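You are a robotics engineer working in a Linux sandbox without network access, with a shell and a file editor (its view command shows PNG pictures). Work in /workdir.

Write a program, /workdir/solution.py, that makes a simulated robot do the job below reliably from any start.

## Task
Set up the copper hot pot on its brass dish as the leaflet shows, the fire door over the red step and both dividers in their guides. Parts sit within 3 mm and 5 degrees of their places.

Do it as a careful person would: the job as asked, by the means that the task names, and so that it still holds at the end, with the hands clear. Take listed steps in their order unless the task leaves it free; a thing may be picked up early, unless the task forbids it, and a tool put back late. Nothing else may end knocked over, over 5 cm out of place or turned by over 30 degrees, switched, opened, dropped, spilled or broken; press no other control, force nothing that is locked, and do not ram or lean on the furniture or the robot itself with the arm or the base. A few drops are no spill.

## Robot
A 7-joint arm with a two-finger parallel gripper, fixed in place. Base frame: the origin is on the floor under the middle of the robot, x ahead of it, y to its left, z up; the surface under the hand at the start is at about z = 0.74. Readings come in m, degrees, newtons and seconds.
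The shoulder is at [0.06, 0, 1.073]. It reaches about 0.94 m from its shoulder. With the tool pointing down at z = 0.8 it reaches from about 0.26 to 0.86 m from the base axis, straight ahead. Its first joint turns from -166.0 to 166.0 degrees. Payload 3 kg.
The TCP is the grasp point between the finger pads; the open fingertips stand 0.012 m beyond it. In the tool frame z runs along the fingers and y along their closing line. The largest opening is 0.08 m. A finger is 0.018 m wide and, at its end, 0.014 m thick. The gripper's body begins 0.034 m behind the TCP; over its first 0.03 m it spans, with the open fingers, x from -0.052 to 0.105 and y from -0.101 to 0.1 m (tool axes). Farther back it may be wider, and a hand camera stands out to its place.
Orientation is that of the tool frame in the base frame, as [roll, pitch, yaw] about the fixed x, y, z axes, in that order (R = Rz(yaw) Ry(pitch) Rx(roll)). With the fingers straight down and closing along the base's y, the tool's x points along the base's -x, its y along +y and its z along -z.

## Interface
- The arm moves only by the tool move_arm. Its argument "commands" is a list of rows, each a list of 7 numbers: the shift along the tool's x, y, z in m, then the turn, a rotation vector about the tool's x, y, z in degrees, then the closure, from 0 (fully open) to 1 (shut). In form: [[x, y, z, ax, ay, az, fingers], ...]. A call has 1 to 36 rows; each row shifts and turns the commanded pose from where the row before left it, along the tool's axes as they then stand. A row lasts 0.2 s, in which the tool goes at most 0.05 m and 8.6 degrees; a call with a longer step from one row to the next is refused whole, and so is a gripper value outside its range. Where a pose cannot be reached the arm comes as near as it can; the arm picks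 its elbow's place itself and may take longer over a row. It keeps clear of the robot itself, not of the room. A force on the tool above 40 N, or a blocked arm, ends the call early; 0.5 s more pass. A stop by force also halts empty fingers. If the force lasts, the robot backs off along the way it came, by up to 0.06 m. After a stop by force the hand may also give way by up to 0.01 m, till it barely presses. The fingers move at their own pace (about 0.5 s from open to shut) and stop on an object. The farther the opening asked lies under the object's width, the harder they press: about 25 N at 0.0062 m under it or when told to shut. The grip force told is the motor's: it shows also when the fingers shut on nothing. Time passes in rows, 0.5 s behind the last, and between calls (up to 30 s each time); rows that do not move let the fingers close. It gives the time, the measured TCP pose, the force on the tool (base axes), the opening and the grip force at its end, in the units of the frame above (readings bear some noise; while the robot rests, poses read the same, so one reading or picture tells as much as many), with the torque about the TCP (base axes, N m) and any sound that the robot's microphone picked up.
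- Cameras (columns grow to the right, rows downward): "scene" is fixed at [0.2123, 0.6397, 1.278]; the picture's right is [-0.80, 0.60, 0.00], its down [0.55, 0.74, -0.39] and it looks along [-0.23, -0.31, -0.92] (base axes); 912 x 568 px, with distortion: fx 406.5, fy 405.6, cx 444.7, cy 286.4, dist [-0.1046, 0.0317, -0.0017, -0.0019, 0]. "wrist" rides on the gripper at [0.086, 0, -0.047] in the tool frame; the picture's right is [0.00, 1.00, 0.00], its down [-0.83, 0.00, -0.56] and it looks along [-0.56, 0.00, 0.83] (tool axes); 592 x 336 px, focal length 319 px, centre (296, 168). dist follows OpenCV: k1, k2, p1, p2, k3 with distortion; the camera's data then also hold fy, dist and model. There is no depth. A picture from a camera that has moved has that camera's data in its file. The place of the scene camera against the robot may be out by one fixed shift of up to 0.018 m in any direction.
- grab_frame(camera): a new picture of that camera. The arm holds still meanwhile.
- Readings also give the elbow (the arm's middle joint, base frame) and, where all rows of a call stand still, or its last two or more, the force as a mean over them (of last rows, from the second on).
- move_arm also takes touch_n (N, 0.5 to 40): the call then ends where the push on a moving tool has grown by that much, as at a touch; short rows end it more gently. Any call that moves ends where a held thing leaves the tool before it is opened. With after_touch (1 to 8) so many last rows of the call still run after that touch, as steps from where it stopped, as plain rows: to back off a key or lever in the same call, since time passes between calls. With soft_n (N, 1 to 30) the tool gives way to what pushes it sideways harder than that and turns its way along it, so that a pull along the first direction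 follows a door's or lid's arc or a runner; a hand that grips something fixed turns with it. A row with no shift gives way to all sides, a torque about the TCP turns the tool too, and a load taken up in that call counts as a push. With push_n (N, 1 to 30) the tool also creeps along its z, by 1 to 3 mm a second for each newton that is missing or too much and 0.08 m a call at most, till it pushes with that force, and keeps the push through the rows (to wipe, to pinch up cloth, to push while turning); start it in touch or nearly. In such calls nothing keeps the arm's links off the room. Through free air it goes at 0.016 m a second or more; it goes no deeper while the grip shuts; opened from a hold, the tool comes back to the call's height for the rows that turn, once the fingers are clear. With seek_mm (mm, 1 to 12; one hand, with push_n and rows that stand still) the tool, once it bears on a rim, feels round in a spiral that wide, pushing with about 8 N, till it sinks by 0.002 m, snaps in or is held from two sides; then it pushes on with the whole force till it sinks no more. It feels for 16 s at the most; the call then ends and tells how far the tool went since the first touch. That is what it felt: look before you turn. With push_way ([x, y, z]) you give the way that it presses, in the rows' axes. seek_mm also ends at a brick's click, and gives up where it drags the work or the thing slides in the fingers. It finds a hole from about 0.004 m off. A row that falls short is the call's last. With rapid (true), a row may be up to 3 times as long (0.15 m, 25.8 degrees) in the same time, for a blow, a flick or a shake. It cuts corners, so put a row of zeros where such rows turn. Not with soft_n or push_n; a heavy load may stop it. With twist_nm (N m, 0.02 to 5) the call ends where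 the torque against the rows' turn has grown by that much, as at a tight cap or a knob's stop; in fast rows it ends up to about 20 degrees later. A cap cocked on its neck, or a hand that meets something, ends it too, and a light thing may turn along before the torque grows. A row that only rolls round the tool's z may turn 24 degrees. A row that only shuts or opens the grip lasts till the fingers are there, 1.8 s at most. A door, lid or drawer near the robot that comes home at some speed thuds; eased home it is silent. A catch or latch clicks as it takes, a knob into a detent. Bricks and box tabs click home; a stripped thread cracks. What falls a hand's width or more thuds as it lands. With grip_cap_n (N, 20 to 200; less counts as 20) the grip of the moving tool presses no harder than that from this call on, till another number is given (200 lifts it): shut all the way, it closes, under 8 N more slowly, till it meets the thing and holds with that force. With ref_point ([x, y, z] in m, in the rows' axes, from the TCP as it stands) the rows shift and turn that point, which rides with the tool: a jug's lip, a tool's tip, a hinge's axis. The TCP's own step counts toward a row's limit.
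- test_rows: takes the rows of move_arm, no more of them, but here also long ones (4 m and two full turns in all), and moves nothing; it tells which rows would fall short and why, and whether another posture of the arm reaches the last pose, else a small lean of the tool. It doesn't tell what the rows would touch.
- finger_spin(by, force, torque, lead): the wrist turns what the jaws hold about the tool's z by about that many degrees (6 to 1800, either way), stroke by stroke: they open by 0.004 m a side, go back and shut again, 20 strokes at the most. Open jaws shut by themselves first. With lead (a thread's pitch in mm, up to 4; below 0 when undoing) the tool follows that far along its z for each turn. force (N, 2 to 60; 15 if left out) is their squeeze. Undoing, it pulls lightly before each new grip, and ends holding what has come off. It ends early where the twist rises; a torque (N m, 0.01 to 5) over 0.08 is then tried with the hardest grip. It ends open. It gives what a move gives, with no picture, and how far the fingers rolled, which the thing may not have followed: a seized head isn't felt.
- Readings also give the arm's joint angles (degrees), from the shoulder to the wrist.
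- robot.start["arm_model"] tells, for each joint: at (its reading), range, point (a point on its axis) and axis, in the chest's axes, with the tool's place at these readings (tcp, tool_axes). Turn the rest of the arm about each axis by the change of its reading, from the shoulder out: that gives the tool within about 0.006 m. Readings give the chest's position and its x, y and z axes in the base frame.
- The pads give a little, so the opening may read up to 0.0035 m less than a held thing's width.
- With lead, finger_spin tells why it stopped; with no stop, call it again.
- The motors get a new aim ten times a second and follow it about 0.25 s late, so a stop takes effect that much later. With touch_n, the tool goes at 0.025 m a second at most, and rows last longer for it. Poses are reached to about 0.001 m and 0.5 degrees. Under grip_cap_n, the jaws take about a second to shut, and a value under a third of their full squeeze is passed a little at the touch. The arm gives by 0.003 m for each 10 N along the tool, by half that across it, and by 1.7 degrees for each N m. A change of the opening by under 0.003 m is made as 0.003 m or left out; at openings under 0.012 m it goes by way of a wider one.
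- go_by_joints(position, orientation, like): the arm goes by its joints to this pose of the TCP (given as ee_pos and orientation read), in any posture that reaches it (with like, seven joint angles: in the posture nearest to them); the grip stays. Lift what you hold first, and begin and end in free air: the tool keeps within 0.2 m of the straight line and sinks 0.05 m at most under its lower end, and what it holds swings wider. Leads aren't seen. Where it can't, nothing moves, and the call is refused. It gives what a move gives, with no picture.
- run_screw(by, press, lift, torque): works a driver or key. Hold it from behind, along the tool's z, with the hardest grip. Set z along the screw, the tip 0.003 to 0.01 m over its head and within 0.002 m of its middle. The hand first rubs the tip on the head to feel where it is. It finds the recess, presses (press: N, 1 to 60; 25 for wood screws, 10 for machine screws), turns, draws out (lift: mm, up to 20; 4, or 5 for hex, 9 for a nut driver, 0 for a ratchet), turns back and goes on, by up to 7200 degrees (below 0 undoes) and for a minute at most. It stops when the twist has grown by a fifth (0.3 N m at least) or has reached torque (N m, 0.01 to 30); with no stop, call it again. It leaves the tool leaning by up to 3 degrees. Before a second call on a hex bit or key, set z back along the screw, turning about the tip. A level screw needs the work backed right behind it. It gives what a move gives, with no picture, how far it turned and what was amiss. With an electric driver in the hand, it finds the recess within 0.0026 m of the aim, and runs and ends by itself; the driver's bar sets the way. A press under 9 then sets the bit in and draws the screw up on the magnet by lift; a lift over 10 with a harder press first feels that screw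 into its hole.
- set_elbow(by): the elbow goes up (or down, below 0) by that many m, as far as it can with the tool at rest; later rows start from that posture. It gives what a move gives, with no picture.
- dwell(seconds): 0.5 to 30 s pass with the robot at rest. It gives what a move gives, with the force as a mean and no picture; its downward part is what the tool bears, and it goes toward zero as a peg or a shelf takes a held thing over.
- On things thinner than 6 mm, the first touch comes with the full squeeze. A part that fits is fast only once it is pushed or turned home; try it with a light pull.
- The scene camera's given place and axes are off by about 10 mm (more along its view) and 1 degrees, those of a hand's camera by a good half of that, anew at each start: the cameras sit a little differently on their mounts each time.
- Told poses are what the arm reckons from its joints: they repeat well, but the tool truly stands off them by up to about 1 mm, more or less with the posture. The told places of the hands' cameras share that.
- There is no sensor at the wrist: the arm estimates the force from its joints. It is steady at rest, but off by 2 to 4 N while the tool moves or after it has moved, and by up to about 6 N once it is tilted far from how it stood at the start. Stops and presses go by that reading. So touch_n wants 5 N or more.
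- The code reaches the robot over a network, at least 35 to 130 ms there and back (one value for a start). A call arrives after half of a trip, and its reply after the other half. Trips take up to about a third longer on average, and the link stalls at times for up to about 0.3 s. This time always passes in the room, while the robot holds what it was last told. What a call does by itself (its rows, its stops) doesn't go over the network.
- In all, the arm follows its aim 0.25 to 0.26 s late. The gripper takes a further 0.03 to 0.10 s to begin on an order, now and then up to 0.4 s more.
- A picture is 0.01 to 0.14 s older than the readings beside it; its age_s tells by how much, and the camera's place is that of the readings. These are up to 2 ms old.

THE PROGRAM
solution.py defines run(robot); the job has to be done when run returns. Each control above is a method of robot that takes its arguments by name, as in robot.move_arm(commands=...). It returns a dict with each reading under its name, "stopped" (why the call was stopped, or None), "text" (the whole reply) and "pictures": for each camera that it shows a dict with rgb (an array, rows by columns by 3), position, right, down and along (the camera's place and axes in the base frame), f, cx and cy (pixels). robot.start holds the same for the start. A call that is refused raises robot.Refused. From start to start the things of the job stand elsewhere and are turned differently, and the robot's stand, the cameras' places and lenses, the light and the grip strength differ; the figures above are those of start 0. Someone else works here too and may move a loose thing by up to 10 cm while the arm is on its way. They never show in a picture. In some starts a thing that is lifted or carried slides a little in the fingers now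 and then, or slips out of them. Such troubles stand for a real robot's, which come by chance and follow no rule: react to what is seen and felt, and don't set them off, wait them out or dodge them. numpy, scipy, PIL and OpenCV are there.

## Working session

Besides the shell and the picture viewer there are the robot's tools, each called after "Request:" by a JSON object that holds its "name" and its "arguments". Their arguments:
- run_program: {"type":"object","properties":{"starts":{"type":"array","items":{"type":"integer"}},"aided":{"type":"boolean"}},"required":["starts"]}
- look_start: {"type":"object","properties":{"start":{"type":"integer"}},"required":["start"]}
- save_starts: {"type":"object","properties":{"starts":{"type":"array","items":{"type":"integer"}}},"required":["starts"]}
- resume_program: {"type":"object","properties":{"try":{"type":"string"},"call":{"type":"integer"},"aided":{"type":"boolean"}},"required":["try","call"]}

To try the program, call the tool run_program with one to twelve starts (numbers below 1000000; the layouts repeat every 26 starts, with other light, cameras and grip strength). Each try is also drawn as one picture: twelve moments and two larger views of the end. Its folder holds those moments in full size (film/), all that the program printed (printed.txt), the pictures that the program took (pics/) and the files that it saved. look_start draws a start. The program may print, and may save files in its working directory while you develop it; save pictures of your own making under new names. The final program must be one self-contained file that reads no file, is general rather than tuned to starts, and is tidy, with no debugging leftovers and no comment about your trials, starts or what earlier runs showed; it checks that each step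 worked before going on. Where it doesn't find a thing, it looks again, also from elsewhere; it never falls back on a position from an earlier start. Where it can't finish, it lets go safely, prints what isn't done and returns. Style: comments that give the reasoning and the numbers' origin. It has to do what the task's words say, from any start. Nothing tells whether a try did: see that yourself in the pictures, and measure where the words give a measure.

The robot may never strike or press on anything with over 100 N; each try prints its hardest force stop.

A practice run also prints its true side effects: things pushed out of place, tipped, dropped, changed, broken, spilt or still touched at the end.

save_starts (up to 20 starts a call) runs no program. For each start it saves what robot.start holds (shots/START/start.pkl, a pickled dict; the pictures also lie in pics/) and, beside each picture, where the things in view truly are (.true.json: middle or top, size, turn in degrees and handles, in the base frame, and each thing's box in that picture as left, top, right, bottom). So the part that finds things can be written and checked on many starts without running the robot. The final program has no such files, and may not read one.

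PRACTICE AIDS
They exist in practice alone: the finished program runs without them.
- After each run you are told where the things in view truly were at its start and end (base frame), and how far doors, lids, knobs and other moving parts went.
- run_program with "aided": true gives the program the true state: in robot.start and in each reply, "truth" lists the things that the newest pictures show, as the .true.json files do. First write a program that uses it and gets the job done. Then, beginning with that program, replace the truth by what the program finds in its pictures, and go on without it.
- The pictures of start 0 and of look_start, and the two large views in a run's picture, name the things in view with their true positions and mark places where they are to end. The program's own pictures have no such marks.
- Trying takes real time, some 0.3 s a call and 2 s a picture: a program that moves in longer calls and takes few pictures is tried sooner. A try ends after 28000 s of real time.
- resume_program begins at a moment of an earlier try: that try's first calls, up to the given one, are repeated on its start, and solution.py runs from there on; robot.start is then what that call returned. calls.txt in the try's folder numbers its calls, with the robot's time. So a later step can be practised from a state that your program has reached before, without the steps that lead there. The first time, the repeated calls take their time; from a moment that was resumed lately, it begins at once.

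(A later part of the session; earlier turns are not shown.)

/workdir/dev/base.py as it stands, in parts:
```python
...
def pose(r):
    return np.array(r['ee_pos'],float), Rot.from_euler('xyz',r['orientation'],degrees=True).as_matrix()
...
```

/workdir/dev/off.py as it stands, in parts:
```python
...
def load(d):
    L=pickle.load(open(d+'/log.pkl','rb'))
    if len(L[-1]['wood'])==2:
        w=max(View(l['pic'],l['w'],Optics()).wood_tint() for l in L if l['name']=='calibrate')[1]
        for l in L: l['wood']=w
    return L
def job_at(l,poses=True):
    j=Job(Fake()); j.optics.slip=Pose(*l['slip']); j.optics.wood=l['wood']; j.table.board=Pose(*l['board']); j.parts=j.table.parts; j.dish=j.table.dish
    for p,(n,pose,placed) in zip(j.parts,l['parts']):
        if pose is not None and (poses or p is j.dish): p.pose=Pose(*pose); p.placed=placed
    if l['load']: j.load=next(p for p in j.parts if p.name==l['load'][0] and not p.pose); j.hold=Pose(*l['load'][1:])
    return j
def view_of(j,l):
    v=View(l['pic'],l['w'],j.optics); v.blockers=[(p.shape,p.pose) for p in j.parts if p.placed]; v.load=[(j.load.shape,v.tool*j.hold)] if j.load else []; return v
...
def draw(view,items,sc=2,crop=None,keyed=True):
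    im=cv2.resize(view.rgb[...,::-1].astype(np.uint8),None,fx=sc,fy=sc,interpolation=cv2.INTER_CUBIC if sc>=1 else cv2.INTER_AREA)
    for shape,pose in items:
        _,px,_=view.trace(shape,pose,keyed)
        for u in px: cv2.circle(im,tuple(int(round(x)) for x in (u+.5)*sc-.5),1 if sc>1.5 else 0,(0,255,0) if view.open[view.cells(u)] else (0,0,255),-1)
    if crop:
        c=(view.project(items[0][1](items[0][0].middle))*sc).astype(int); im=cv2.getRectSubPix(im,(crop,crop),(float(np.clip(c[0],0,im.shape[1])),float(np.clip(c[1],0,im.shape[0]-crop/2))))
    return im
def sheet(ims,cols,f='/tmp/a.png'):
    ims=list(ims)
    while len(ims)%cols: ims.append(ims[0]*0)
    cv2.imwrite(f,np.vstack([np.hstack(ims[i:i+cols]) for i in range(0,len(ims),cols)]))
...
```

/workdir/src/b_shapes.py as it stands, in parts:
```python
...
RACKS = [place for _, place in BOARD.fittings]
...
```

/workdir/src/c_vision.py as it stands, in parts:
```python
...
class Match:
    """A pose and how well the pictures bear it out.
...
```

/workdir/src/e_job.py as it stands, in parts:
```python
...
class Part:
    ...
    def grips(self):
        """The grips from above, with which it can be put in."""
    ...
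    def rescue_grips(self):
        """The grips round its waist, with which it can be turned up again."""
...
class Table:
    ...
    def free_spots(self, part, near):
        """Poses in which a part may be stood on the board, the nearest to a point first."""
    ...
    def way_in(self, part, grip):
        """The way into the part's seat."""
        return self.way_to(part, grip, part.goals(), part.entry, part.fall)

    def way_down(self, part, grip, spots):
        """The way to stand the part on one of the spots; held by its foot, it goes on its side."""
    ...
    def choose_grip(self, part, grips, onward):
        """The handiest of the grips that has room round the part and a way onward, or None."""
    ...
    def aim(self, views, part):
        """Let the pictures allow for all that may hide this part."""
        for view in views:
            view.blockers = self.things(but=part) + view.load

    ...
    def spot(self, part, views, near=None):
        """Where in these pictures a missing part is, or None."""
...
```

```bash
cd /workdir && sed -n 1,380p src/e_job.py
```

```text
# ---------------------------------------------------------------- the leaflet

class Grip:
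    """A way to hold a part: the tool's pose in the part's frame, and the part's width there."""

    def __init__(self, tool, width):
        self.tool, self.width = tool, width
        # The fingers go round a thin wall with 5 mm a side, round other things with 9 mm.
        self.opening = min(width + (0.018 if width > 0.01 else 0.011), WIDE)


class Part:
    """A part and its place in the leaflet. Lengths are given in mm.

    base, seat: the part that it goes on, and where its foot then is in that part's frame.
    entry: how far over its seat it may first touch. fall: how far it may drop into its seat
    where the hand cannot go all the way. width, tip: its width where it is held, and how
    near to its foot the fingertips come. waist: the height and width at which it can be
    held from any side, should it have fallen over.
    """

    def __init__(self, shape, base=None, seat=(0, 0, 0), entry=0, fall=0, width=0, tip=0, waist=()):
        self.shape, self.name, self.base = shape, shape.name, base
        self.seat, self.waist = Pose(np.array(seat) * MM), np.array(waist) * MM
        self.entry, self.fall, self.width, self.tip = entry * MM, fall * MM, width * MM, tip * MM
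        self.pose = None      # where it is, as far as is known
        self.last = None      # where its middle was when it last went missing
        self.misses = []      # places that a close look found empty
        self.searches = 0
        self.placed = False

    @property
    def middle(self):
        return self.pose(self.shape.middle)

    def lose(self):
        self.last, self.pose, self.placed = self.middle, None, False

    def headings(self):
        """The camera's headings round a round part, beginning with a level closing line."""
        return heading_of(self.pose.R[2]) + np.arange(0, 360, 15)

    def grips(self):
        """The grips from above, with which it can be put in."""
        if self.shape is STAND:
            # Too wide for the jaws: pinch its wall, 30 degrees or more away from the notches.
            holds = [(polar(0.0535, a, 0), a + side) for a in range(0, 360, 15)
                     if abs(wrap(a, 180)) >= 30 for side in (-90, 90)]
        elif self.shape is DIVIDER:
            holds = [((0, y, 0), a) for a in (90, 270) for y in (0, -0.008, 0.008, -0.015, 0.015)]
        else:
            holds = [((0, 0, 0), a) for a in self.headings()]
        return [Grip(Pose(at + UP * (self.tip + finger_depth(lean)), pointing_down(heading, lean)), self.width)
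                for at, heading in holds for lean in range(-48, 49, 8)]

    def rescue_grips(self):
        """The grips round its waist, with which it can be turned up again."""
        if not len(self.waist):
            return []
        height, width = self.waist
        if self.shape is DIVIDER:
            # By its edges, from one face, with the fingers' corners 0.5 mm short of the other.
            axes = [(pointing_down(a, lean), lean) for a in (0, 180) for lean in range(-70, 71, 5) if abs(lean) > 30]
            return [Grip(Pose([-np.sign(R[0, 2]) * (finger_depth(90 - lean) - MM), 0, height], R), width)
                    for R, lean in axes]
        axes = [pointing_down(a, lean) for a in self.headings() for lean in range(-160, 161, 8)]
        return [Grip(Pose(height * UP - back * R[:, 2], R), width) for R in axes for back in (0, 0.004, 0.008)]

    def place(self):
        """Its seat on its base. Each seat has over 1 mm of play, and up to 0.7 mm of that
        goes toward the dish's axis, so that errors do not add up along the stack."""
        base, dish = self.base.pose, self.base
        while dish.base:
            dish = dish.base
        back = (dish.pose.p - base.p) * [1, 1, 0]
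        back = back * min(1, 0.7 * MM / (np.linalg.norm(back) + 1e-9))
        yaw = dish.pose.yaw + wrap(base.yaw - dish.pose.yaw, 180) * bool(self.base.shape.period)
        return upright(base.p + back, yaw) * self.seat

    def goals(self):
        """The poses in which it counts as seated."""
        return [self.place() * upright((0, 0, 0), a) for a in range(0, 360, self.shape.period or 15)]

    def seated(self):
        """Whether it is within the task's 3 mm and 5 degrees, less a margin for the measuring."""
        if not self.base:
            return True
        place, period = self.place(), self.shape.period
        off = np.linalg.norm(place.local(self.middle) - self.shape.middle)
        turned = abs(wrap(self.pose.yaw - place.yaw, period)) if period else 0
        return off < 0.0028 and self.pose.tilt < 4.5 and turned < 4


def leaflet():
    """The parts in the order of the leaflet's steps."""
    dish = Part(DISH)
    holder = Part(HOLDER, dish, (0, 0, 4), entry=4, width=48, tip=10, waist=(11, 48))
    block = Part(BLOCK, holder, (0, 0, 3.5), entry=19, fall=8, width=37, tip=18.5, waist=(14, 37))
    burner = Part(BURNER, holder, (0, 0, 14), entry=17, width=56, tip=10, waist=(12, 56))
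    stand = Part(STAND, dish, (0, 0, 4), entry=13, width=4, tip=43)
    pot = Part(POT, stand, (0, 0, 54), entry=8, width=42, tip=81)
    near, far = (Part(DIVIDER, pot, (0, y, 12), entry=38, fall=22, width=3, tip=36, waist=(32, 50))
                 for y in (-54, 54))
    lid = Part(LID, pot, (0, 0, 58), entry=44, width=52, tip=28)
    flue = Part(FLUE, pot, (0, 0, 92), entry=10, width=38, tip=37, waist=(34, 39))
    cap = Part(CAP, flue, (0, 0, 56.5), entry=7, width=16, tip=15, waist=(8, 42))
    return [dish, holder, block, burner, stand, pot, near, far, lid, flue, cap]


# ---------------------------------------------------------------- the table

class Table:
    """The board, what is known to stand on it, and the room that this leaves."""

    WALL = -0.52   # in the board's frame; the true wall is some 0.05 m farther left

    def __init__(self):
        self.parts = leaflet()
        self.dish = self.parts[0]
        self.board = None   # its pose; its foot is the table's top
        self.racks = []     # the poses of dividers in the racks

    @property
    def top(self):
        """The height of the board's top."""
        return self.board.p[2] + BOARD.height

    def things(self, but=None):
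        """The shapes and poses of all that stands on the board, but for one part."""
        found = [(shape, self.board * place) for shape, place in BOARD.fittings]
        for part in self.parts:
            if part.pose and part is not but:
                found.append((part.shape, part.pose))
                found += [(shape, part.pose * place) for shape, place in part.shape.fittings]
        return found

    def room(self, points, but=None):
        """How far the points are from the nearest thing, leaving out one part."""
        x, y, z = self.board.local(points).T
        # The table's top, the wall, and the leaflet, which stands 0.03 m behind the board's
        # left half and leans back.
        gaps = [z.min(), x.min() - self.WALL, np.maximum(0.2 + 0.3 * z - y, x - 0.1).min()]
        for shape, pose in [(BOARD, self.board)] + self.things(but):
            rough = np.linalg.norm(points - pose(shape.middle), axis=1) - shape.span
            near = rough < 0.03
            gaps.append(shape.distance(pose.local(points[near])).min() if near.any() else rough.min())
        return min(gaps)

    def hand_room(self, tool, opening, but=None):
        return self.room(arm_points(tool, opening), but)

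    def off_wall(self, tool, points):
        """The same pose, moved away from the wall till these points are 0.02 m clear of it."""
        lack = self.WALL + 0.02 - self.board.local(points)[:, 0].min()
        return tool.shifted(max(lack, 0) * self.board.R[:, 0])

    def lowest(self, points, unknown):
        """How far the points must be over their present height to pass all things by 15 mm.

        Things up to the height unknown are passed over wherever they may be.
        """
        bottom = points[:, 2].min()
        least, rise = self.top + unknown + 0.011 - bottom, self.top + 0.3 - bottom
        while rise > least:
            spare = self.room(points + rise * UP) - 0.015
            if spare < 0.003:
                return rise
            rise -= spare
        return least

    def places(self, part, near=None):
        """Where a loose part may stand: all over the table, or within 0.14 m of a point,
        and then on top of other parts too. The others are halfway between table and board."""
        places = self.board(lattice(np.arange(-0.5, 0.5, 0.006), np.arange(-0.24, 0.24, 0.006), [0.009]))
        if near is not None:
            places = places[np.linalg.norm((places - near)[:, :2], axis=1) < 0.14]
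        for other in self.parts:
            if other.pose and other is not part and other.shape is not DIVIDER:
                over = np.linalg.norm((places - other.middle)[:, :2], axis=1) < other.shape.radius
                if near is None or part.shape.radius > 0.05:
                    places = places[~over]
                else:
                    columns = places[over, None] + UP * np.arange(0, 0.24, 0.002)[:, None]
                    solid = other.shape.distance(other.pose.local(columns)) < 0.001
                    places[over, 2] = np.maximum(places[over, 2], (columns[..., 2] * solid).max(axis=1))
        return places

    def free_spots(self, part, near):
        """Poses in which a part may be stood on the board, the nearest to a point first."""
        if part.shape is DIVIDER:
            return [rack for rack in self.racks if self.room(rack([[0, 0, 0.03]]), part) > 0.01]
        margin = part.shape.span + 0.012
        places = self.board(lattice(np.arange(margin - 0.37, 0.37 - margin, 0.02),
                                    np.arange(margin - 0.17, 0.17 - margin, 0.02), [BOARD.height]))
        places = sorted(places, key=lambda p: np.linalg.norm(p - near))
        column = np.concatenate([arc(r * margin / MM, z)[::2, 0] for r in (0.3, 0.65, 1) for z in (8, 25)])
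        free = (Pose(p) for p in places if self.room(column + p, part) > 0.007)
        return list(itertools.islice(free, 0, 100, 10))

    # ------------------------------------------------------------ planning grips

    def way_to(self, part, grip, goals, entry, fall):
        """The best of the goals for a part held like this, and how far short the hand must stop."""
        goals = [g for g in goals if reachable(g * grip.tool) and reachable(g.shifted((entry + 0.02) * UP) * grip.tool)]
        goals.sort(key=lambda g: awkwardness(g * grip.tool))
        for short in np.arange(0, fall + MM / 2, MM):
            for goal in goals:
                tool = goal.shifted(short * UP) * grip.tool
                if all(self.hand_room(tool, w, part) > 0.5 * MM for w in (grip.width, grip.opening)):
                    return goal, short
        return None

    def way_in(self, part, grip):
        """The way into the part's seat."""
        return self.way_to(part, grip, part.goals(), part.entry, part.fall)

    def way_down(self, part, grip, spots):
        """The way to stand the part on one of the spots; held by its foot, it goes on its side."""
        shape, lean = part.shape, angle_between(grip.tool.axis, -UP)
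        axis = unit(np.cross(grip.tool.axis, -UP))
        turns = [upright((0, 0, 0), a) for a in range(0, 360, 180 if shape is DIVIDER else 30)]
        # Where the hand cannot lean so far, a squat part may be let go on the edge of its
        # foot, at up to two thirds of the tilt from which it rights itself.
        for tilt in [90] if lean > 115 else np.arange(0, min(shape.rights * 2 / 3, lean + 1), 6):
            R = turn(axis, tilt)
            tipped = Pose(-UP * (shape.hull @ R[2]).min(), R)
            if lean - tilt < 66 and (tipped * grip.tool)(hand_points(grip.opening))[:, 2].min() > 0.5 * MM:
                for spot in spots:
                    way = self.way_to(part, grip, [spot * about * tipped for about in turns], 0.014, 0)
                    if way:
                        return way
        return None

    def choose_grip(self, part, grips, onward):
        """The handiest of the grips that has room round the part and a way onward, or None."""
        def usable(grip):
            tool, points = part.pose * grip.tool, hand_points(grip.opening)
            return (angle_between(tool.axis, -UP) < 60 and abs(tool.R[2, 1]) < 0.4 and reachable(tool)
                    and part.shape.distance(grip.tool(points[points[:, 2] < -0.03])).min() > 0.002)

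        def cost_of(grip):
            off_middle = abs(grip.tool.p[1]) / 0.008 if part.shape is DIVIDER else 0
            return awkwardness(part.pose * grip.tool) + angle_between(grip.tool.axis, -UP) / 6 + off_middle

        least, best = np.inf, None
        for grip in sorted(filter(usable, grips), key=cost_of):
            cost, tool = cost_of(grip), part.pose * grip.tool
            if cost >= least:
                break
            room = min(self.hand_room(tool.shifted(-back * tool.axis), grip.opening, part)
                       for back in (0, 0.02, 0.045))
            # Places are known to about 1.5 mm. So 3 mm of room cost as much as a lean of
            # 14 degrees or a fall of 12 mm into the seat, and 8 mm cost nothing.
            cost += max(8 - room / MM, 0) ** 2 / 6
            way = room > 0 and cost < least and onward(grip)
            if way:
                # Letting go of a tilted part is a risk too.
                cost += way[1] / 0.003 + (way[0].tilt / 4 if way[0].tilt < 80 else 0)
                least, best = (cost, grip) if cost < least else (least, best)
        return best

    # ------------------------------------------------------------ finding parts in pictures

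    def aim(self, views, part):
        """Let the pictures allow for all that may hide this part."""
        for view in views:
            view.blockers = self.things(but=part) + view.load

    def attitudes(self, part):
        """The ways in which a part may be turned; one that has gone missing may lie anyhow."""
        shape, fallen = part.shape, part.last is not None
        if shape is DIVIDER:
            flat = [R @ turn(UP, a) @ turn([0, 1, 0], 90) for R in leanings([0, 18]) for a in range(0, 180, 15)]
            return [self.board.R] + flat * fallen
        if shape.radius > 0.05:
            return leanings([0, 6, 12] + [20, 30] * fallen)
        # Lying on its brim and its knob, the cap has its axis at 126 degrees.
        return leanings([0, 14, 28, 90] + [44, 60, 75, 108, 126, 146, 166, 180] * fallen)

    def fit(self, part, views, middle, span):
        """The best Match of a part with its middle near this point. A part whose pose is
        unknown is taken to rest at the height of its foot, whatever its attitude."""
        shape = part.shape
        self.aim(views, part)
        starts = [Pose(middle - R @ shape.middle, R) for R in self.attitudes(part)]
        if not part.pose:
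            foot = middle[2] - shape.height / 2
            starts = [pose.shifted(UP * (foot - pose(shape.hull)[:, 2].min())) for pose in starts]
        match = search(shape, views, starts, cloud(span, 0.003, 0.009), 0.003, keep=4 + len(starts) // 40)
        if part.pose:
            expected = search(shape, views, [part.pose], cloud(5 * MM, MM, MM), MM, NEAR)
            match = max(match, expected, key=lambda m: m.score)
        if shape.keys is not None:
            match = Match(shape, refine(shape, best_yaw(shape, match.pose, views), views), views)
        # These look the same from both ends. One that lies has toppled off the board, top outward.
        if shape in (BLOCK, DIVIDER) and match.pose.axis @ (UP + 0.2 * unit(middle - self.board.p)) < 0:
            match.pose = shape.overturned(match.pose)
        return match

    def spot(self, part, views, near=None):
        """Where in these pictures a missing part is, or None."""
        shape, places = part.shape, self.places(part, near)
        if shape.radius > 0.05:
            for view in views:
                view.blockers = []
            values = sum(view.scores(shape, Pose(), places, 0.006) for view in views)
        else:
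            values = spots(shape, views, places + shape.middle)
        likely = [part.place().p] if near is not None and part.base and part.base.placed else []
        if shape is DIVIDER:
            likely += [rack.p for rack in self.free_spots(part, None)]
        best, found = 4, None   # a divider seen from afar, the faintest part, is worth 6
        for place in likely + peaks(places, values, 0.03, 8):
            match = self.fit(part, views, place + shape.middle, 0.015)
            middle = match.pose(shape.middle)
            # What a close look has not borne out counts half each time.
            misses = sum(np.linalg.norm(middle - miss) < 0.025 for miss in part.misses)
            worth = match.score * (match.edges - CHANCE) / 2 ** misses
            if match.believable and worth > best and self.possible(part, match.pose):
                best, found = worth, match.pose
                if worth > 12 and match.edges > shape.feigned + 0.1:
                    break
        return found

    def possible(self, part, pose):
        """Whether a part could rest so: neither afloat, nor sunk in, nor in another's place."""
        twins = [p for p in self.parts if p.shape is part.shape and p is not part and p.pose]
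        return (abs(self.room(pose(part.shape.hull), part)) < 0.008
                and all(np.linalg.norm(p.middle - pose(part.shape.middle)) > 0.015 for p in twins))

    def settle(self, divider):
        """A divider that lies rests on what is under it; one in a rack shows where the slot is."""
        if divider.pose.tilt > 60:
            divider.pose = divider.pose.shifted(-UP * self.room(divider.pose(DIVIDER.hull), divider))
        self.racks = [Pose([*divider.pose.p[:2], rack.p[2]], rack.R)
                      if np.linalg.norm(divider.middle - rack(DIVIDER.middle)) < 0.004 else rack for rack in self.racks]

    def notice(self, views, but=None):
        """Give up the places of loose parts which these pictures should show and do not.

        The dish counts as loose till the first part sits on it.
        """
        loose = [p for p in self.parts if not p.placed] + [self.dish] * (not self.parts[1].placed)
        for part in loose:
            if not part.pose or part is but:
                continue
            self.aim(views, part)
            sight = Match(part.shape, part.pose, views)
            if sight.count < 60 or sight.seen < 0.3:
                continue
            pose = refine(part.shape, part.pose, views, NEAR, reaches=(6, 4, 2, 1.5))
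            match = max(sight, Match(part.shape, pose, views), key=lambda m: m.score)
            shifted = np.linalg.norm(match.pose(part.shape.middle) - part.middle)
            # Bright metal mirrors its neighbours, so a wrong colour counts only with weak edges.
            if match.edges < (0.55 if match.colour < 0.35 else 0.3) or (part.placed and shifted > 0.004):
                print(f'{part.name}: it has been moved')
                part.lose()
            elif match.believable and not part.placed:
                part.pose = match.pose


# ---------------------------------------------------------------- the job

class Job:
    def __init__(self, robot):
        self.robot, self.arm, self.optics, self.table = robot, Arm(robot), Optics(), Table()
        self.load = None      # the part in the hand
        self.grip = None      # how it is held
        self.grasped = None   # its pose in the tool frame, as seen when the fingers had shut

    @property
    def hold(self):
        """The load's pose in the tool frame."""
        return self.grip.tool.inverse()

    def travel(self, goal):
        """Go to a pose over the things in between. A load is kept as low as they allow."""
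        arm, table = self.arm, self.table
        # Parts up to 29 mm high are passed over wherever someone may have put them.
        unknown = max([0.029] + [p.shape.height for p in table.parts if not p.pose and p is not self.load])
```

```bash
cd /workdir && sed -n 381,720p src/e_job.py; cat dev/off.py; cat dev/o1b.py
```

```text
        def outline(tool):
            points = arm_points(tool, arm.held or WIDE)
            return np.concatenate([points, (tool * self.hold)(self.load.shape.hull)]) if self.load else points

        way = [arm.tool] + [table.off_wall(tool, outline(tool)) for tool in between(arm.tool, goal, 0.025)]
        own = np.array([tool.p[2] for tool in way])
        need = own + [table.lowest(outline(tool), unknown) for tool in way]
        need = np.maximum(need, np.maximum(np.r_[need[1:], 0], np.r_[0, need[:-1]]))
        keep = [0, -1] if self.load else slice(None)
        need[keep] = np.maximum(need, own)[keep]
        # No dipping between two high stretches.
        heights = np.minimum(np.maximum.accumulate(need), np.maximum.accumulate(need[::-1])[::-1])
        way = [drawn_in(Pose([*tool.p[:2], z], tool.R)) for tool, z in zip(way, heights)]
        arm.move(*way, goal, stride=0.03 if self.load else 0.045)

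    # ------------------------------------------------------------ looking

    def picture(self):
        view = View(self.robot.grab_frame(camera='wrist')['pictures']['wrist'], self.arm.width, self.optics)
        view.load = [(self.load.shape, view.tool * self.hold)] if self.load else []
        return view

    def look(self, target, side, distance, pitch=56):
        """A picture of a point from a side, which counts from the board's far side.

        Where the hand has no room there, it goes round and back as little as it needs.
        """
        bearing = wrap(self.table.board.yaw + 90 - azimuth(target)) + side
        changes = itertools.product(np.arange(0, 0.2, 0.02), np.arange(-105, 106, 15))
        for back, aside in sorted(changes, key=lambda c: c[0] / 0.02 + abs(c[1]) / 10):
            tool = viewpoint(target, np.clip(bearing + aside, BEARINGS[0] + 15, BEARINGS[1] - 15),
                             distance + back, pitch)
            if reachable(tool) and self.table.hand_room(tool, WIDE) > 0.025:
                self.arm.opening = WIDE
                self.travel(tool)
                return self.picture()
        raise Trouble('there is no room to look at it')

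    def find_dish(self):
        """Sweep round from high up till the dish shows, and guess the board from it."""
        arm, table = self.arm, self.table
        first = azimuth(np.array(self.robot.start['ee_pos']))
        # The hand starts over the table. From there it goes to the robot's front first, and
        # never far behind the robot, where the room is unknown.
        for heading in [first, *np.clip(first + np.array([-35, 35, -70, 70]) * np.sign(first), -110, 110)]:
            arm.move(Pose([*arm.tool.p[:2], 1.08], arm.tool.R),
                     Pose([*(SHOULDER + 0.46 * level(heading))[:2], 1.08], pointing_down(heading)))
            view = self.picture()
            self.optics.wood = view.wood_tint()[1]
            # The table is at about 0.74 m, the board 12 mm thick.
            places = cloud(0.42, 0.006) + [*(SHOULDER + 0.62 * level(heading))[:2], 0.752]
            for place in peaks(places, view.scores(DISH, Pose(), places, 0.006), 0.05, 3):
                match = search(DISH, [view], [Pose(place)], cloud(0.009, 0.003, 0.018), 0.003, LEVEL)
                if match.believable and match.edges > 0.45 and match.seen > 0.7:
                    table.dish.pose = upright(match.pose.p, best_yaw(DISH, match.pose, [view]).yaw)
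                    table.board = table.dish.pose * DISH_ON_BOARD.inverse()
                    return
        raise Trouble('it is nowhere to be seen')

    def calibrate(self):
        """Find the camera's slip on its mount from how the dish looks from all sides."""
        dish = self.table.dish
        views = [self.look(dish.middle, side, distance, pitch) for side, distance, pitch
                 in ((-75, 0.25, 56), (0, 0.28, 42), (10, 0.2, 56), (90, 0.24, 72), (170, 0.25, 56))]
        self.optics.wood = max(view.wood_tint() for view in views)[1]
        firsts = [search(DISH, [view], [dish.pose], cloud(0.03, 0.003, 0.018), 0.003, LEVEL).pose
                  for view in views]
        firsts = [best_yaw(DISH, pose, [view]) for pose, view in zip(firsts, views)]
        pose = refine(DISH, upright(firsts[0].p, firsts[0].yaw), views, (0.03, 0.03, 0.03, 1e-3, 1e-3, 20),
                      reaches=(2, 4, 3, 2, 1.5, 1.5, 1.5), firsts=firsts)
        if min(Match(DISH, pose, [view]).edges for view in views) < 0.45:
            self.optics.slip = Pose()
            raise Trouble('its pictures do not agree')
        dish.pose, dish.placed = pose, True
        self.table.board = pose * DISH_ON_BOARD.inverse()

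    def overview(self, side):
        """Three pictures that together show the whole board and the table round it."""
        targets = self.table.board(lattice([-0.26, 0, 0.26], [-0.065], [0.03]))
        distances = np.linalg.norm(targets - self.arm.tool.p, axis=1)
        return [self.look(target, side, 0.38, 62) for target in targets[::1 if distances[0] < distances[2] else -1]]

    def survey(self, views):
        """Check the places of the loose parts and find the missing ones, the big ones first."""
        self.table.notice(views)
        for part in sorted(self.table.parts, key=lambda p: -p.shape.radius):
            part.pose = part.pose or self.table.spot(part, views)

    def get_bearings(self):
        """Find the dish, the camera's slip, the board's outline and all the parts."""
        table = self.table
        self.find_dish()
        self.calibrate()
        views = self.overview(0)
        starts = [table.board * upright((0, 0, 0), a) for a in (0, -2, 2, -5, 5)]
        table.board = search(BOARD, views, starts, cloud(0.11, 0.004), 0.004, FLAT).pose
        table.racks = [table.board * rack for rack in RACKS]
        self.survey(views)
        return True

    def seek(self, part):
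        """Search for a missing part: round its last place first, then on the whole table."""
        part.searches += 1
        if part.last is not None:
            views = [self.look(part.last, side, 0.33, 62) for side in (25, -25)]
            self.table.notice(views)
            part.pose = self.table.spot(part, views, part.last)
        for side in (0, 50, -50):
            if not part.pose:
                self.survey(self.overview(side))

    def locate(self, part):
        """Measure a part closely from two sides, and give the pictures."""
        for sides in ((55, -55), (100, -10), (140, 30)):
            if not part.pose:
                self.seek(part)
            if not part.pose:
                raise Trouble('it is nowhere to be seen')
            views = [self.look(part.middle, side, 0.15 + part.shape.radius) for side in sides]
            match = self.table.fit(part, views, part.middle, 0.018)
            # Each picture must show it there, or it was moved between them.
            if match.believable and min(Match(part.shape, match.pose, [v]).edges for v in views) > 0.3:
                part.pose = match.pose
                if part.shape is DIVIDER:
                    self.table.settle(part)
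                return views
            part.misses.append(part.middle)
            part.lose()
        raise Trouble('its pictures do not agree')

    def check_others(self, part, views):
        """Stop the step if these pictures show that another part has been moved."""
        known = [p for p in self.table.parts if p.pose]
        self.table.notice(views, but=part)
        if not all(p.pose for p in known):
            raise Trouble('things round it have changed')

    # ------------------------------------------------------------ handling

    def pick_up(self, part, grip, views):
        """Take the part with this grip, after a last look from just over it, and lift it."""
        arm, shape = self.arm, part.shape
        tool = part.pose * grip.tool
        arm.opening = grip.opening
        self.travel(drawn_in(tool.shifted(-0.045 * tool.axis)))
        view = self.picture()
        self.check_others(part, [view])
        self.table.aim(views + [view], part)
        again = Match(shape, refine(shape, part.pose, [view], (0.003, 0.003, 0.001, 1, 1, 1)), [view])
        if again.edges < (0.5 if again.colour < 0.35 else 0.3) or np.linalg.norm(again.pose.p - part.pose.p) > 0.003:
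            part.lose()
            raise Trouble('it is no longer where it was')
        part.pose = refine(shape, part.pose, views + [view], reaches=(2, 1.5, 1.5))
        if shape is DIVIDER:
            self.table.settle(part)
        tool = part.pose * grip.tool
        arm.move(tool.shifted(-0.03 * tool.axis), stride=0.01)
        if arm.feel(tool, 0.003, 8, 0.003) > 0.003:
            raise Trouble('the fingers met something on their way down')
        arm.set_fingers(0)
        if abs(arm.width - grip.width) > min(0.004, grip.width / 2):
            arm.set_fingers(grip.opening)
            raise Trouble('the fingers did not close on it')
        # Closing centres the part between the pads; along them it stays as it stood.
        hold = grip.tool.inverse()
        hold = hold.shifted((arm.tool.local(part.pose.p) - hold.p) * [1, 0, 1])
        arm.held, self.load, self.grip, part.pose = arm.width, part, Grip(hold.inverse(), grip.width), None
        self.grasped = self.seen_hold(self.picture())
        arm.move(drawn_in(arm.tool.shifted(0.03 * UP)), stride=0.008)

    def seen_hold(self, view):
        """The load's pose in the tool frame as the picture shows it, or None if that is unclear.

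        A divider shows only its edge to the camera, which tells too little.
        """
        tool, view.blockers = view.tool, []
        starts = [(tool * self.hold).turned(turn(tool.R[:, 1], a), tool.p) for a in (0, -4, 4, -8, 8)]
        shifts = lattice(np.arange(-4, 5), [0], np.arange(-4, 8)) * 1.5 * MM @ tool.R.T
        match = search(self.load.shape, [view], starts, shifts, 1.5 * MM, (0.004, 0.0003, 0.004, 1, 4, 0.1), tool.R)
        clear = match.believable and match.edges > 0.5 and match.count > 25 and self.load.shape is not DIVIDER
        return tool.inverse() * match.pose if clear else None

    def load_slid(self, view):
        """Whether the load has slid or swung between the pads; if so, its hold is put right.

        Two such measures of the same hold agree within 2.5 mm and 5 degrees.
        """
        before, now = self.grasped, self.seen_hold(view)
        if not (before and now) or (np.linalg.norm(now.p - before.p) < 0.0025
                                    and angle_between(now.axis, before.axis) < 5):
            return False
        print(f'{self.load.name}: it has slid in the fingers')
        self.grip.tool, self.grasped = (now * before.inverse() * self.hold).inverse(), now
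        return True

    def lower(self, goal, entry, short=0.0):
        """Lower the load by touch to a pose in a seat or slot, or so far short of it, and let go.

        Where it meets a rim on its way, it is tried again 1.5 mm to each side.
        """
        arm, tool = self.arm, goal * self.grip.tool
        for aside in [np.zeros(3)] + [1.5 * MM * level(goal.yaw + a) for a in (0, 180, 90, 270)]:
            over = tool.shifted(aside + (entry + 0.004) * UP)
            arm.move(over, stride=0.008)
            arm.feel(tool.shifted(aside + (short or -0.003) * UP), MM, 6, 0.003 if short else 0.005)
            if arm.tool.p[2] - tool.p[2] < short + 0.003:
                self.let_go(goal)
                return
            arm.move(over, stride=0.008)
        raise Trouble('it does not go in')

    def put_in(self):
        """Take the load to its seat."""
        part = self.load
        for _ in range(3):
            way = self.table.way_in(part, self.grip)
            if not way:
                raise Trouble('held as it is, it cannot be put in')
            goal, short = way
            self.travel(goal.shifted((part.entry + 0.02) * UP) * self.grip.tool)
            view = self.picture()
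            if not self.load_slid(view):
                break
        self.check_others(part, [view])
        self.lower(goal, part.entry, short)

    def put_down(self, spots):
        """Stand the load on one of these free spots and let go."""
        way = self.table.way_down(self.load, self.grip, spots)
        if not way:
            raise Trouble('there is no room to put it down')
        goal = way[0]
        tool = goal * self.grip.tool
        self.travel(tool.shifted(0.03 * UP))
        if self.load.shape is DIVIDER:
            self.lower(goal, 0.014)   # a rack is 13 mm high
        else:
            self.arm.move(tool.shifted(0.015 * UP), stride=0.008)
            self.arm.feel(tool.shifted(-0.002 * UP), MM, 6, 0.004)
            self.let_go(goal)

    def let_go(self, pose):
        """Open round the load, which then rests at this pose, and back away from it."""
        self.arm.set_fingers(self.grip.opening)
        part, self.load = self.load, None
        # What is let go on the edge of its foot falls back on it.
        part.pose = upright(pose.p * [1, 1, 0] + self.table.top * UP, pose.yaw) if 5 < pose.tilt < 50 else pose
        self.arm.back_off()

    # ------------------------------------------------------------ the steps

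    def set_aside(self, part, views, spots):
        """Stand a part on one of these spots, and tell whether a grip for that was found."""
        for _ in range(2 if part.shape in (BLOCK, DIVIDER) else 1):
            grip = self.table.choose_grip(part, part.grips() + part.rescue_grips(),
                                          lambda grip: self.table.way_down(part, grip, spots))
            if grip:
                self.pick_up(part, grip, views)
                self.put_down(spots)
                return True
            if part.shape in (BLOCK, DIVIDER):
                part.pose = part.shape.overturned(part.pose)   # either end will do for the top
        return False

    def make_room(self, part):
        """Put the nearest loose neighbour of a part 0.15 m farther away."""
        table = self.table
        others = [p for p in table.parts if p.pose and not p.placed and p is not part and p.shape is not DIVIDER]
        for other in sorted(others, key=lambda p: p.shape.distance(p.pose.local(part.middle)))[:2]:
            away = other.middle + 0.15 * unit(other.middle - part.middle)
            if self.set_aside(other, self.locate(other), table.free_spots(other, away)):
                return
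        raise Trouble('there is no room to take hold of it')

    def fit_in(self, part):
        """See whether the part sits in its place. If it does not, bring it there or nearer to that."""
        table = self.table
        for other in table.parts:
            if not other.pose and other is not part and other.searches < 2:
                self.seek(other)
        views = self.locate(part)
        self.check_others(part, views)
        if part.seated():
            part.placed = True
            return
        grip = table.choose_grip(part, part.grips(), lambda grip: table.way_in(part, grip))
        if grip:
            self.pick_up(part, grip, views)
            self.put_in()
        # No one grip serves at both ends, so it is first stood up where there is room.
        elif not self.set_aside(part, views, table.free_spots(part, part.middle)):
            self.make_room(part)

    def recover(self):
        """After trouble: get the hand empty and up out of the way."""
        arm = self.arm
        if arm.held:
            with contextlib.suppress(Trouble):
                self.put_down(self.table.free_spots(self.load, arm.tool.p))
        if arm.held:
            # With no better place for it, lower it where it is till it rests on something.
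            with contextlib.suppress(Trouble):
                arm.feel(Pose([*arm.tool.p[:2], self.table.top], arm.tool.R), 0.003, 6, 0.002)
                arm.set_fingers(self.grip.opening)
        if self.load:
            self.load.last = np.array([*(arm.tool * self.hold)(self.load.shape.middle)[:2], self.table.top])
            self.load = None
        with contextlib.suppress(Trouble):
            arm.back_off()
            arm.untangle()

    def attempt(self, name, step, *arguments):
        """Take a step and tell whether it is done; where it goes wrong, say why and recover."""
        try:
            return step(*arguments)
        except (Trouble, self.robot.Refused) as trouble:
            print(f'{name}: {trouble}')
            self.recover()
            return False

    def work(self):
        """Work through the leaflet, always at the first part that is not in its place."""
        if not any(self.attempt(DISH.name, self.get_bearings) for _ in range(3)):
            return
        tries = collections.Counter()
        for part in iter(lambda: next((p for p in self.table.parts if not p.placed), None), None):
            tries[part] += 1
            if tries[part] > 12 or part.searches > 4:
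                return
            self.attempt(part.name, self.fit_in, part)


def run(robot):
    job = Job(robot)
    job.work()
    job.recover()
    left = [part.name for part in job.table.parts if not part.placed]
    print('Not done. Not in place: ' + ', '.join(left) if left else 'The hot pot is set up.')
import pickle,sys,time,glob,os
os.environ['OMP_NUM_THREADS']='1';os.environ['OPENBLAS_NUM_THREADS']='1'
for f in sorted(glob.glob('/workdir/src/[a-z]_*.py')): exec(compile(open(f).read(),f,'exec'))
cv2.setNumThreads(1)
np.set_printoptions(precision=1,suppress=True,linewidth=200)
SH={s.name:s for s in (DISH,HOLDER,BLOCK,BURNER,STAND,POT,DIVIDER,LID,FLUE,CAP)}
class Fake:
    start=dict(ee_pos=[.4,.4,1],orientation=[180,0,180],grip_width=.08)
def load(d):
    L=pickle.load(open(d+'/log.pkl','rb'))
    if len(L[-1]['wood'])==2:
        w=max(View(l['pic'],l['w'],Optics()).wood_tint() for l in L if l['name']=='calibrate')[1]
        for l in L: l['wood']=w
    return L
def job_at(l,poses=True):
    j=Job(Fake()); j.optics.slip=Pose(*l['slip']); j.optics.wood=l['wood']; j.table.board=Pose(*l['board']); j.parts=j.table.parts; j.dish=j.table.dish
    for p,(n,pose,placed) in zip(j.parts,l['parts']):
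        if pose is not None and (poses or p is j.dish): p.pose=Pose(*pose); p.placed=placed
    if l['load']: j.load=next(p for p in j.parts if p.name==l['load'][0] and not p.pose); j.hold=Pose(*l['load'][1:])
    return j
def view_of(j,l):
    v=View(l['pic'],l['w'],j.optics); v.blockers=[(p.shape,p.pose) for p in j.parts if p.placed]; v.load=[(j.load.shape,v.tool*j.hold)] if j.load else []; return v
def truth(ls,name,near):
    c=[t for l in ls for t in l['truth'] if t['name']==name]
    return min(c,key=lambda t:np.linalg.norm(np.array(t['centre'])-near)) if c else None
def draw(view,items,sc=2,crop=None,keyed=True):
    im=cv2.resize(view.rgb[...,::-1].astype(np.uint8),None,fx=sc,fy=sc,interpolation=cv2.INTER_CUBIC if sc>=1 else cv2.INTER_AREA)
    for shape,pose in items:
        _,px,_=view.trace(shape,pose,keyed)
        for u in px: cv2.circle(im,tuple(int(round(x)) for x in (u+.5)*sc-.5),1 if sc>1.5 else 0,(0,255,0) if view.open[view.cells(u)] else (0,0,255),-1)
    if crop:
        c=(view.project(items[0][1](items[0][0].middle))*sc).astype(int); im=cv2.getRectSubPix(im,(crop,crop),(float(np.clip(c[0],0,im.shape[1])),float(np.clip(c[1],0,im.shape[0]-crop/2))))
    return im
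def sheet(ims,cols,f='/tmp/a.png'):
    ims=list(ims)
    while len(ims)%cols: ims.append(ims[0]*0)
    cv2.imwrite(f,np.vstack([np.hstack(ims[i:i+cols]) for i in range(0,len(ims),cols)]))
RUNS=sorted(glob.glob('/workdir/runs/01[12]_start*'))
# offline survey + look poses
exec(open('/workdir/dev/off.py').read())
runs=sorted(glob.glob('/workdir/runs/01[1-5]_start*'))
if len(sys.argv)>1: runs=runs[int(sys.argv[1])::2]
for d in runs:
    L=load(d); ls=[l for l in L if l['name']=='overview'][:3]
    j=job_at(ls[-1],False); T=j.table; t0=time.time()
    vs=[View(l['pic'],l['w'],j.optics) for l in ls]
    starts=[T.board*upright((0,0,0),a) for a in (0,-2,2,-5,5)]
    T.board=search(BOARD,vs,starts,cloud(.11,.004),.004,FLAT).pose
    j.survey(vs); o=d[-11:]
    for p in T.parts[1:]:
        if not p.pose: o+=' MISSING '+p.name; continue
        t=truth(ls,p.name,p.middle); e=np.linalg.norm(p.middle-t['centre'])*1000
        T.aim(vs,p); m=Match(p.shape,p.pose,vs); o+=' %.0f'%m.score if m.score<60 and e<12 else ''; o+='(%s)'%p.name[-5:] if m.score<60 else ''
        if e>12 or abs(p.pose.tilt-t['tilt'])>8: o+=' | %s err %.0f tilt %.0f/%d'%(p.name,e,p.pose.tilt,t['tilt'])
    print(o,'%.0fs'%(time.time()-t0),flush=True)
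```

```bash
cd /workdir && cat > dev/o7.py <<'EOF'
exec(open('/workdir/dev/off.py').read())
L=load('/workdir/runs/017_start150')
for i,l in enumerate(L[:20]): print(i,l['name'],l['part'])
l=L[13]; j=job_at(l); T=j.table; T.racks=[T.board*r for r in RACKS]
part=T.parts[1]; print(part.pose)
part.pose=None; part.last=np.array([.277,.538,.752])+[.03,-.03,0]
vs=[view_of(j,L[i]) for i in (13,14)]
t=time.time(); pose=T.spot(part,vs,part.last); print(time.time()-t)
if pose:
    print(pose(part.shape.middle),pose.tilt,pose.axis)
    part.pose=pose; T.aim(vs,part); m=Match(part.shape,pose,vs); print(m.score,m.edges,m.colour)
    sheet([draw(v,[(part.shape,pose)],4,400) for v in vs],2)
    t=time.time(); g=T.choose_grip(part,part.grips(),lambda g:T.way_in(part,g)); print('direct',g,time.time()-t)
    spots_=T.free_spots(part,part.middle)
    t=time.time(); g=T.choose_grip(part,part.grips()+part.rescue_grips(),lambda g:T.way_down(part,g,spots_)); print('rescue',g,time.time()-t)
EOF
python3 dev/o7.py
```

```text
0 find_dish 
1 calibrate 
2 calibrate 
3 calibrate 
4 calibrate 
5 calibrate 
6 overview 
7 overview 
8 overview 
9 locate fuel holder
10 locate fuel holder
11 pick_up fuel holder
12 pick_up fuel holder
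13 seek fuel holder
14 seek fuel holder
15 overview fuel holder
16 overview fuel holder
17 overview fuel holder
18 overview fuel holder
19 overview fuel holder
None
3.3424365520477295
[0.3 0.5 0.8] 127.67565738856732 [ 0.  -0.8 -0.6]
80.35243441236808 0.6187961552311918 0.8286471831929553
direct None 0.01680731773376465
rescue <__main__.Grip object at 0x7fb45cab5430> 0.43165016174316406
```

Request:
{"name": "run_program", "arguments": {"starts": [159,176], "aided": true}}

```text
start 159: the program ran to its end; ended at 790 s after 298 calls; force stops 1, the hardest at 40 N; side effects: none; picture: runs/018_start159/film.png
truly, at the start (base frame, m): fuel holder middle [0.014, 0.48, 0.763], turned 17.0 degrees; fuel block middle [0.09, 0.467, 0.766], turned 12.0 degrees; burner ring middle [0.231, 0.47, 0.765], turned 25.0 degrees; fire stand middle [-0.099, 0.499, 0.781], turned 170.0 degrees; copper pot middle [0.03, 0.691, 0.803], turned 0.0 degrees; broth divider middle [0.492, 0.51, 0.774], turned 0.0 degrees; broth divider middle [0.572, 0.51, 0.774], turned 0.0 degrees; ring lid middle [0.496, 0.707, 0.77], turned -4.0 degrees; flue pipe middle [0.44, 0.51, 0.783], turned 146.0 degrees; damper cap middle [0.336, 0.538, 0.766], turned -76.0 degrees
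truly, at the end (base frame, m): fuel block middle [0.262, 0.67, 0.775], turned -2.0 degrees; burner ring middle [0.263, 0.67, 0.784], turned 25.0 degrees; copper pot middle [0.263, 0.671, 0.862], turned 0.0 degrees; ring lid middle [0.263, 0.672, 0.887], turned 11.0 degrees; damper cap middle [0.336, 0.538, 0.766], turned -76.0 degrees; brass dish middle [0.262, 0.67, 0.76], turned 0.0 degrees; bamboo board middle [0.262, 0.625, 0.752], turned 0.0 degrees; hot pot leaflet middle [0.09, 0.939, 0.873], turned -4.0 degrees
burner ring: it is no longer where it was
seek burner ring, call 71 pic 28
flue pipe: it has slid in the fingers
flue pipe: it does not go in
put_down flue pipe, call 241
   [call 243 t=531] STOP stopped in row 4: the force on the tool passed its limit at 40 N (the  at [0.2038, 0.5496, 0.8278]
seek flue pipe, call 247 pic 78
seek flue pipe, call 255 pic 82
seek flue pipe, call 263 pic 86
flue pipe: its pictures do not agree
seek flue pipe, call 272 pic 90
seek flue pipe, call 280 pic 94
seek flue pipe, call 288 pic 98
flue pipe: its pictures do not agree
Not done. Not in place: flue pipe, damper cap
cpu 244 s, 102 pictures

start 176: the program ran to its end; ended at 700 s after 325 calls; force stops 0; side effects: none; picture: runs/018_start176/film.png
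truly, at the start (base frame, m): fuel holder middle [0.214, 0.532, 0.763], turned 50.0 degrees; fuel block middle [0.279, 0.506, 0.766], turned -45.0 degrees; burner ring middle [0.337, 0.448, 0.765], turned -45.0 degrees; fire stand middle [0.127, 0.634, 0.783], turned 175.0 degrees; copper pot middle [0.32, 0.726, 0.803], turned -53.0 degrees; broth divider middle [0.532, 0.26, 0.774], turned -45.0 degrees; broth divider middle [0.588, 0.204, 0.774], turned -45.0 degrees; ring lid middle [0.712, 0.387, 0.77], turned -9.0 degrees; flue pipe middle [0.464, 0.356, 0.783], turned -125.0 degrees; damper cap middle [0.383, 0.346, 0.766], turned -136.0 degrees; bamboo board middle [0.45, 0.504, 0.752], turned -45.0 degrees; brass dish middle [0.482, 0.536, 0.76], turned -45.0 degrees
truly, at the end (base frame, m): fire stand middle [0.482, 0.537, 0.788], turned -45.0 degrees; copper pot middle [0.482, 0.535, 0.862], turned -45.0 degrees; ring lid middle [0.483, 0.534, 0.887], turned 26.0 degrees; flue pipe middle [0.482, 0.535, 0.934], turned -113.0 degrees; damper cap middle [0.483, 0.536, 0.973], turned -139.0 degrees; brass dish middle [0.482, 0.536, 0.76], turned -45.0 degrees; bamboo board middle [0.45, 0.504, 0.752], turned -45.0 degrees; hot pot leaflet middle [0.548, 0.876, 0.873], turned -50.0 degrees
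fuel holder: it is no longer where it was
seek fuel holder, call 25 pic 12
burner ring: it has slid in the fingers
burner ring: it does not go in
put_down burner ring, call 108
burner ring: it has slid in the fingers
flue pipe: it has slid in the fingers
seek flue pipe, call 271 pic 85
NOT SEATED flue pipe [-11.5   6.2  -3.1] tilt 72.4 rel dish [ 10.  -14.5 169.3]
flue pipe: it has slid in the fingers
The hot pot is set up.
cpu 96 s, 102 pictures
```

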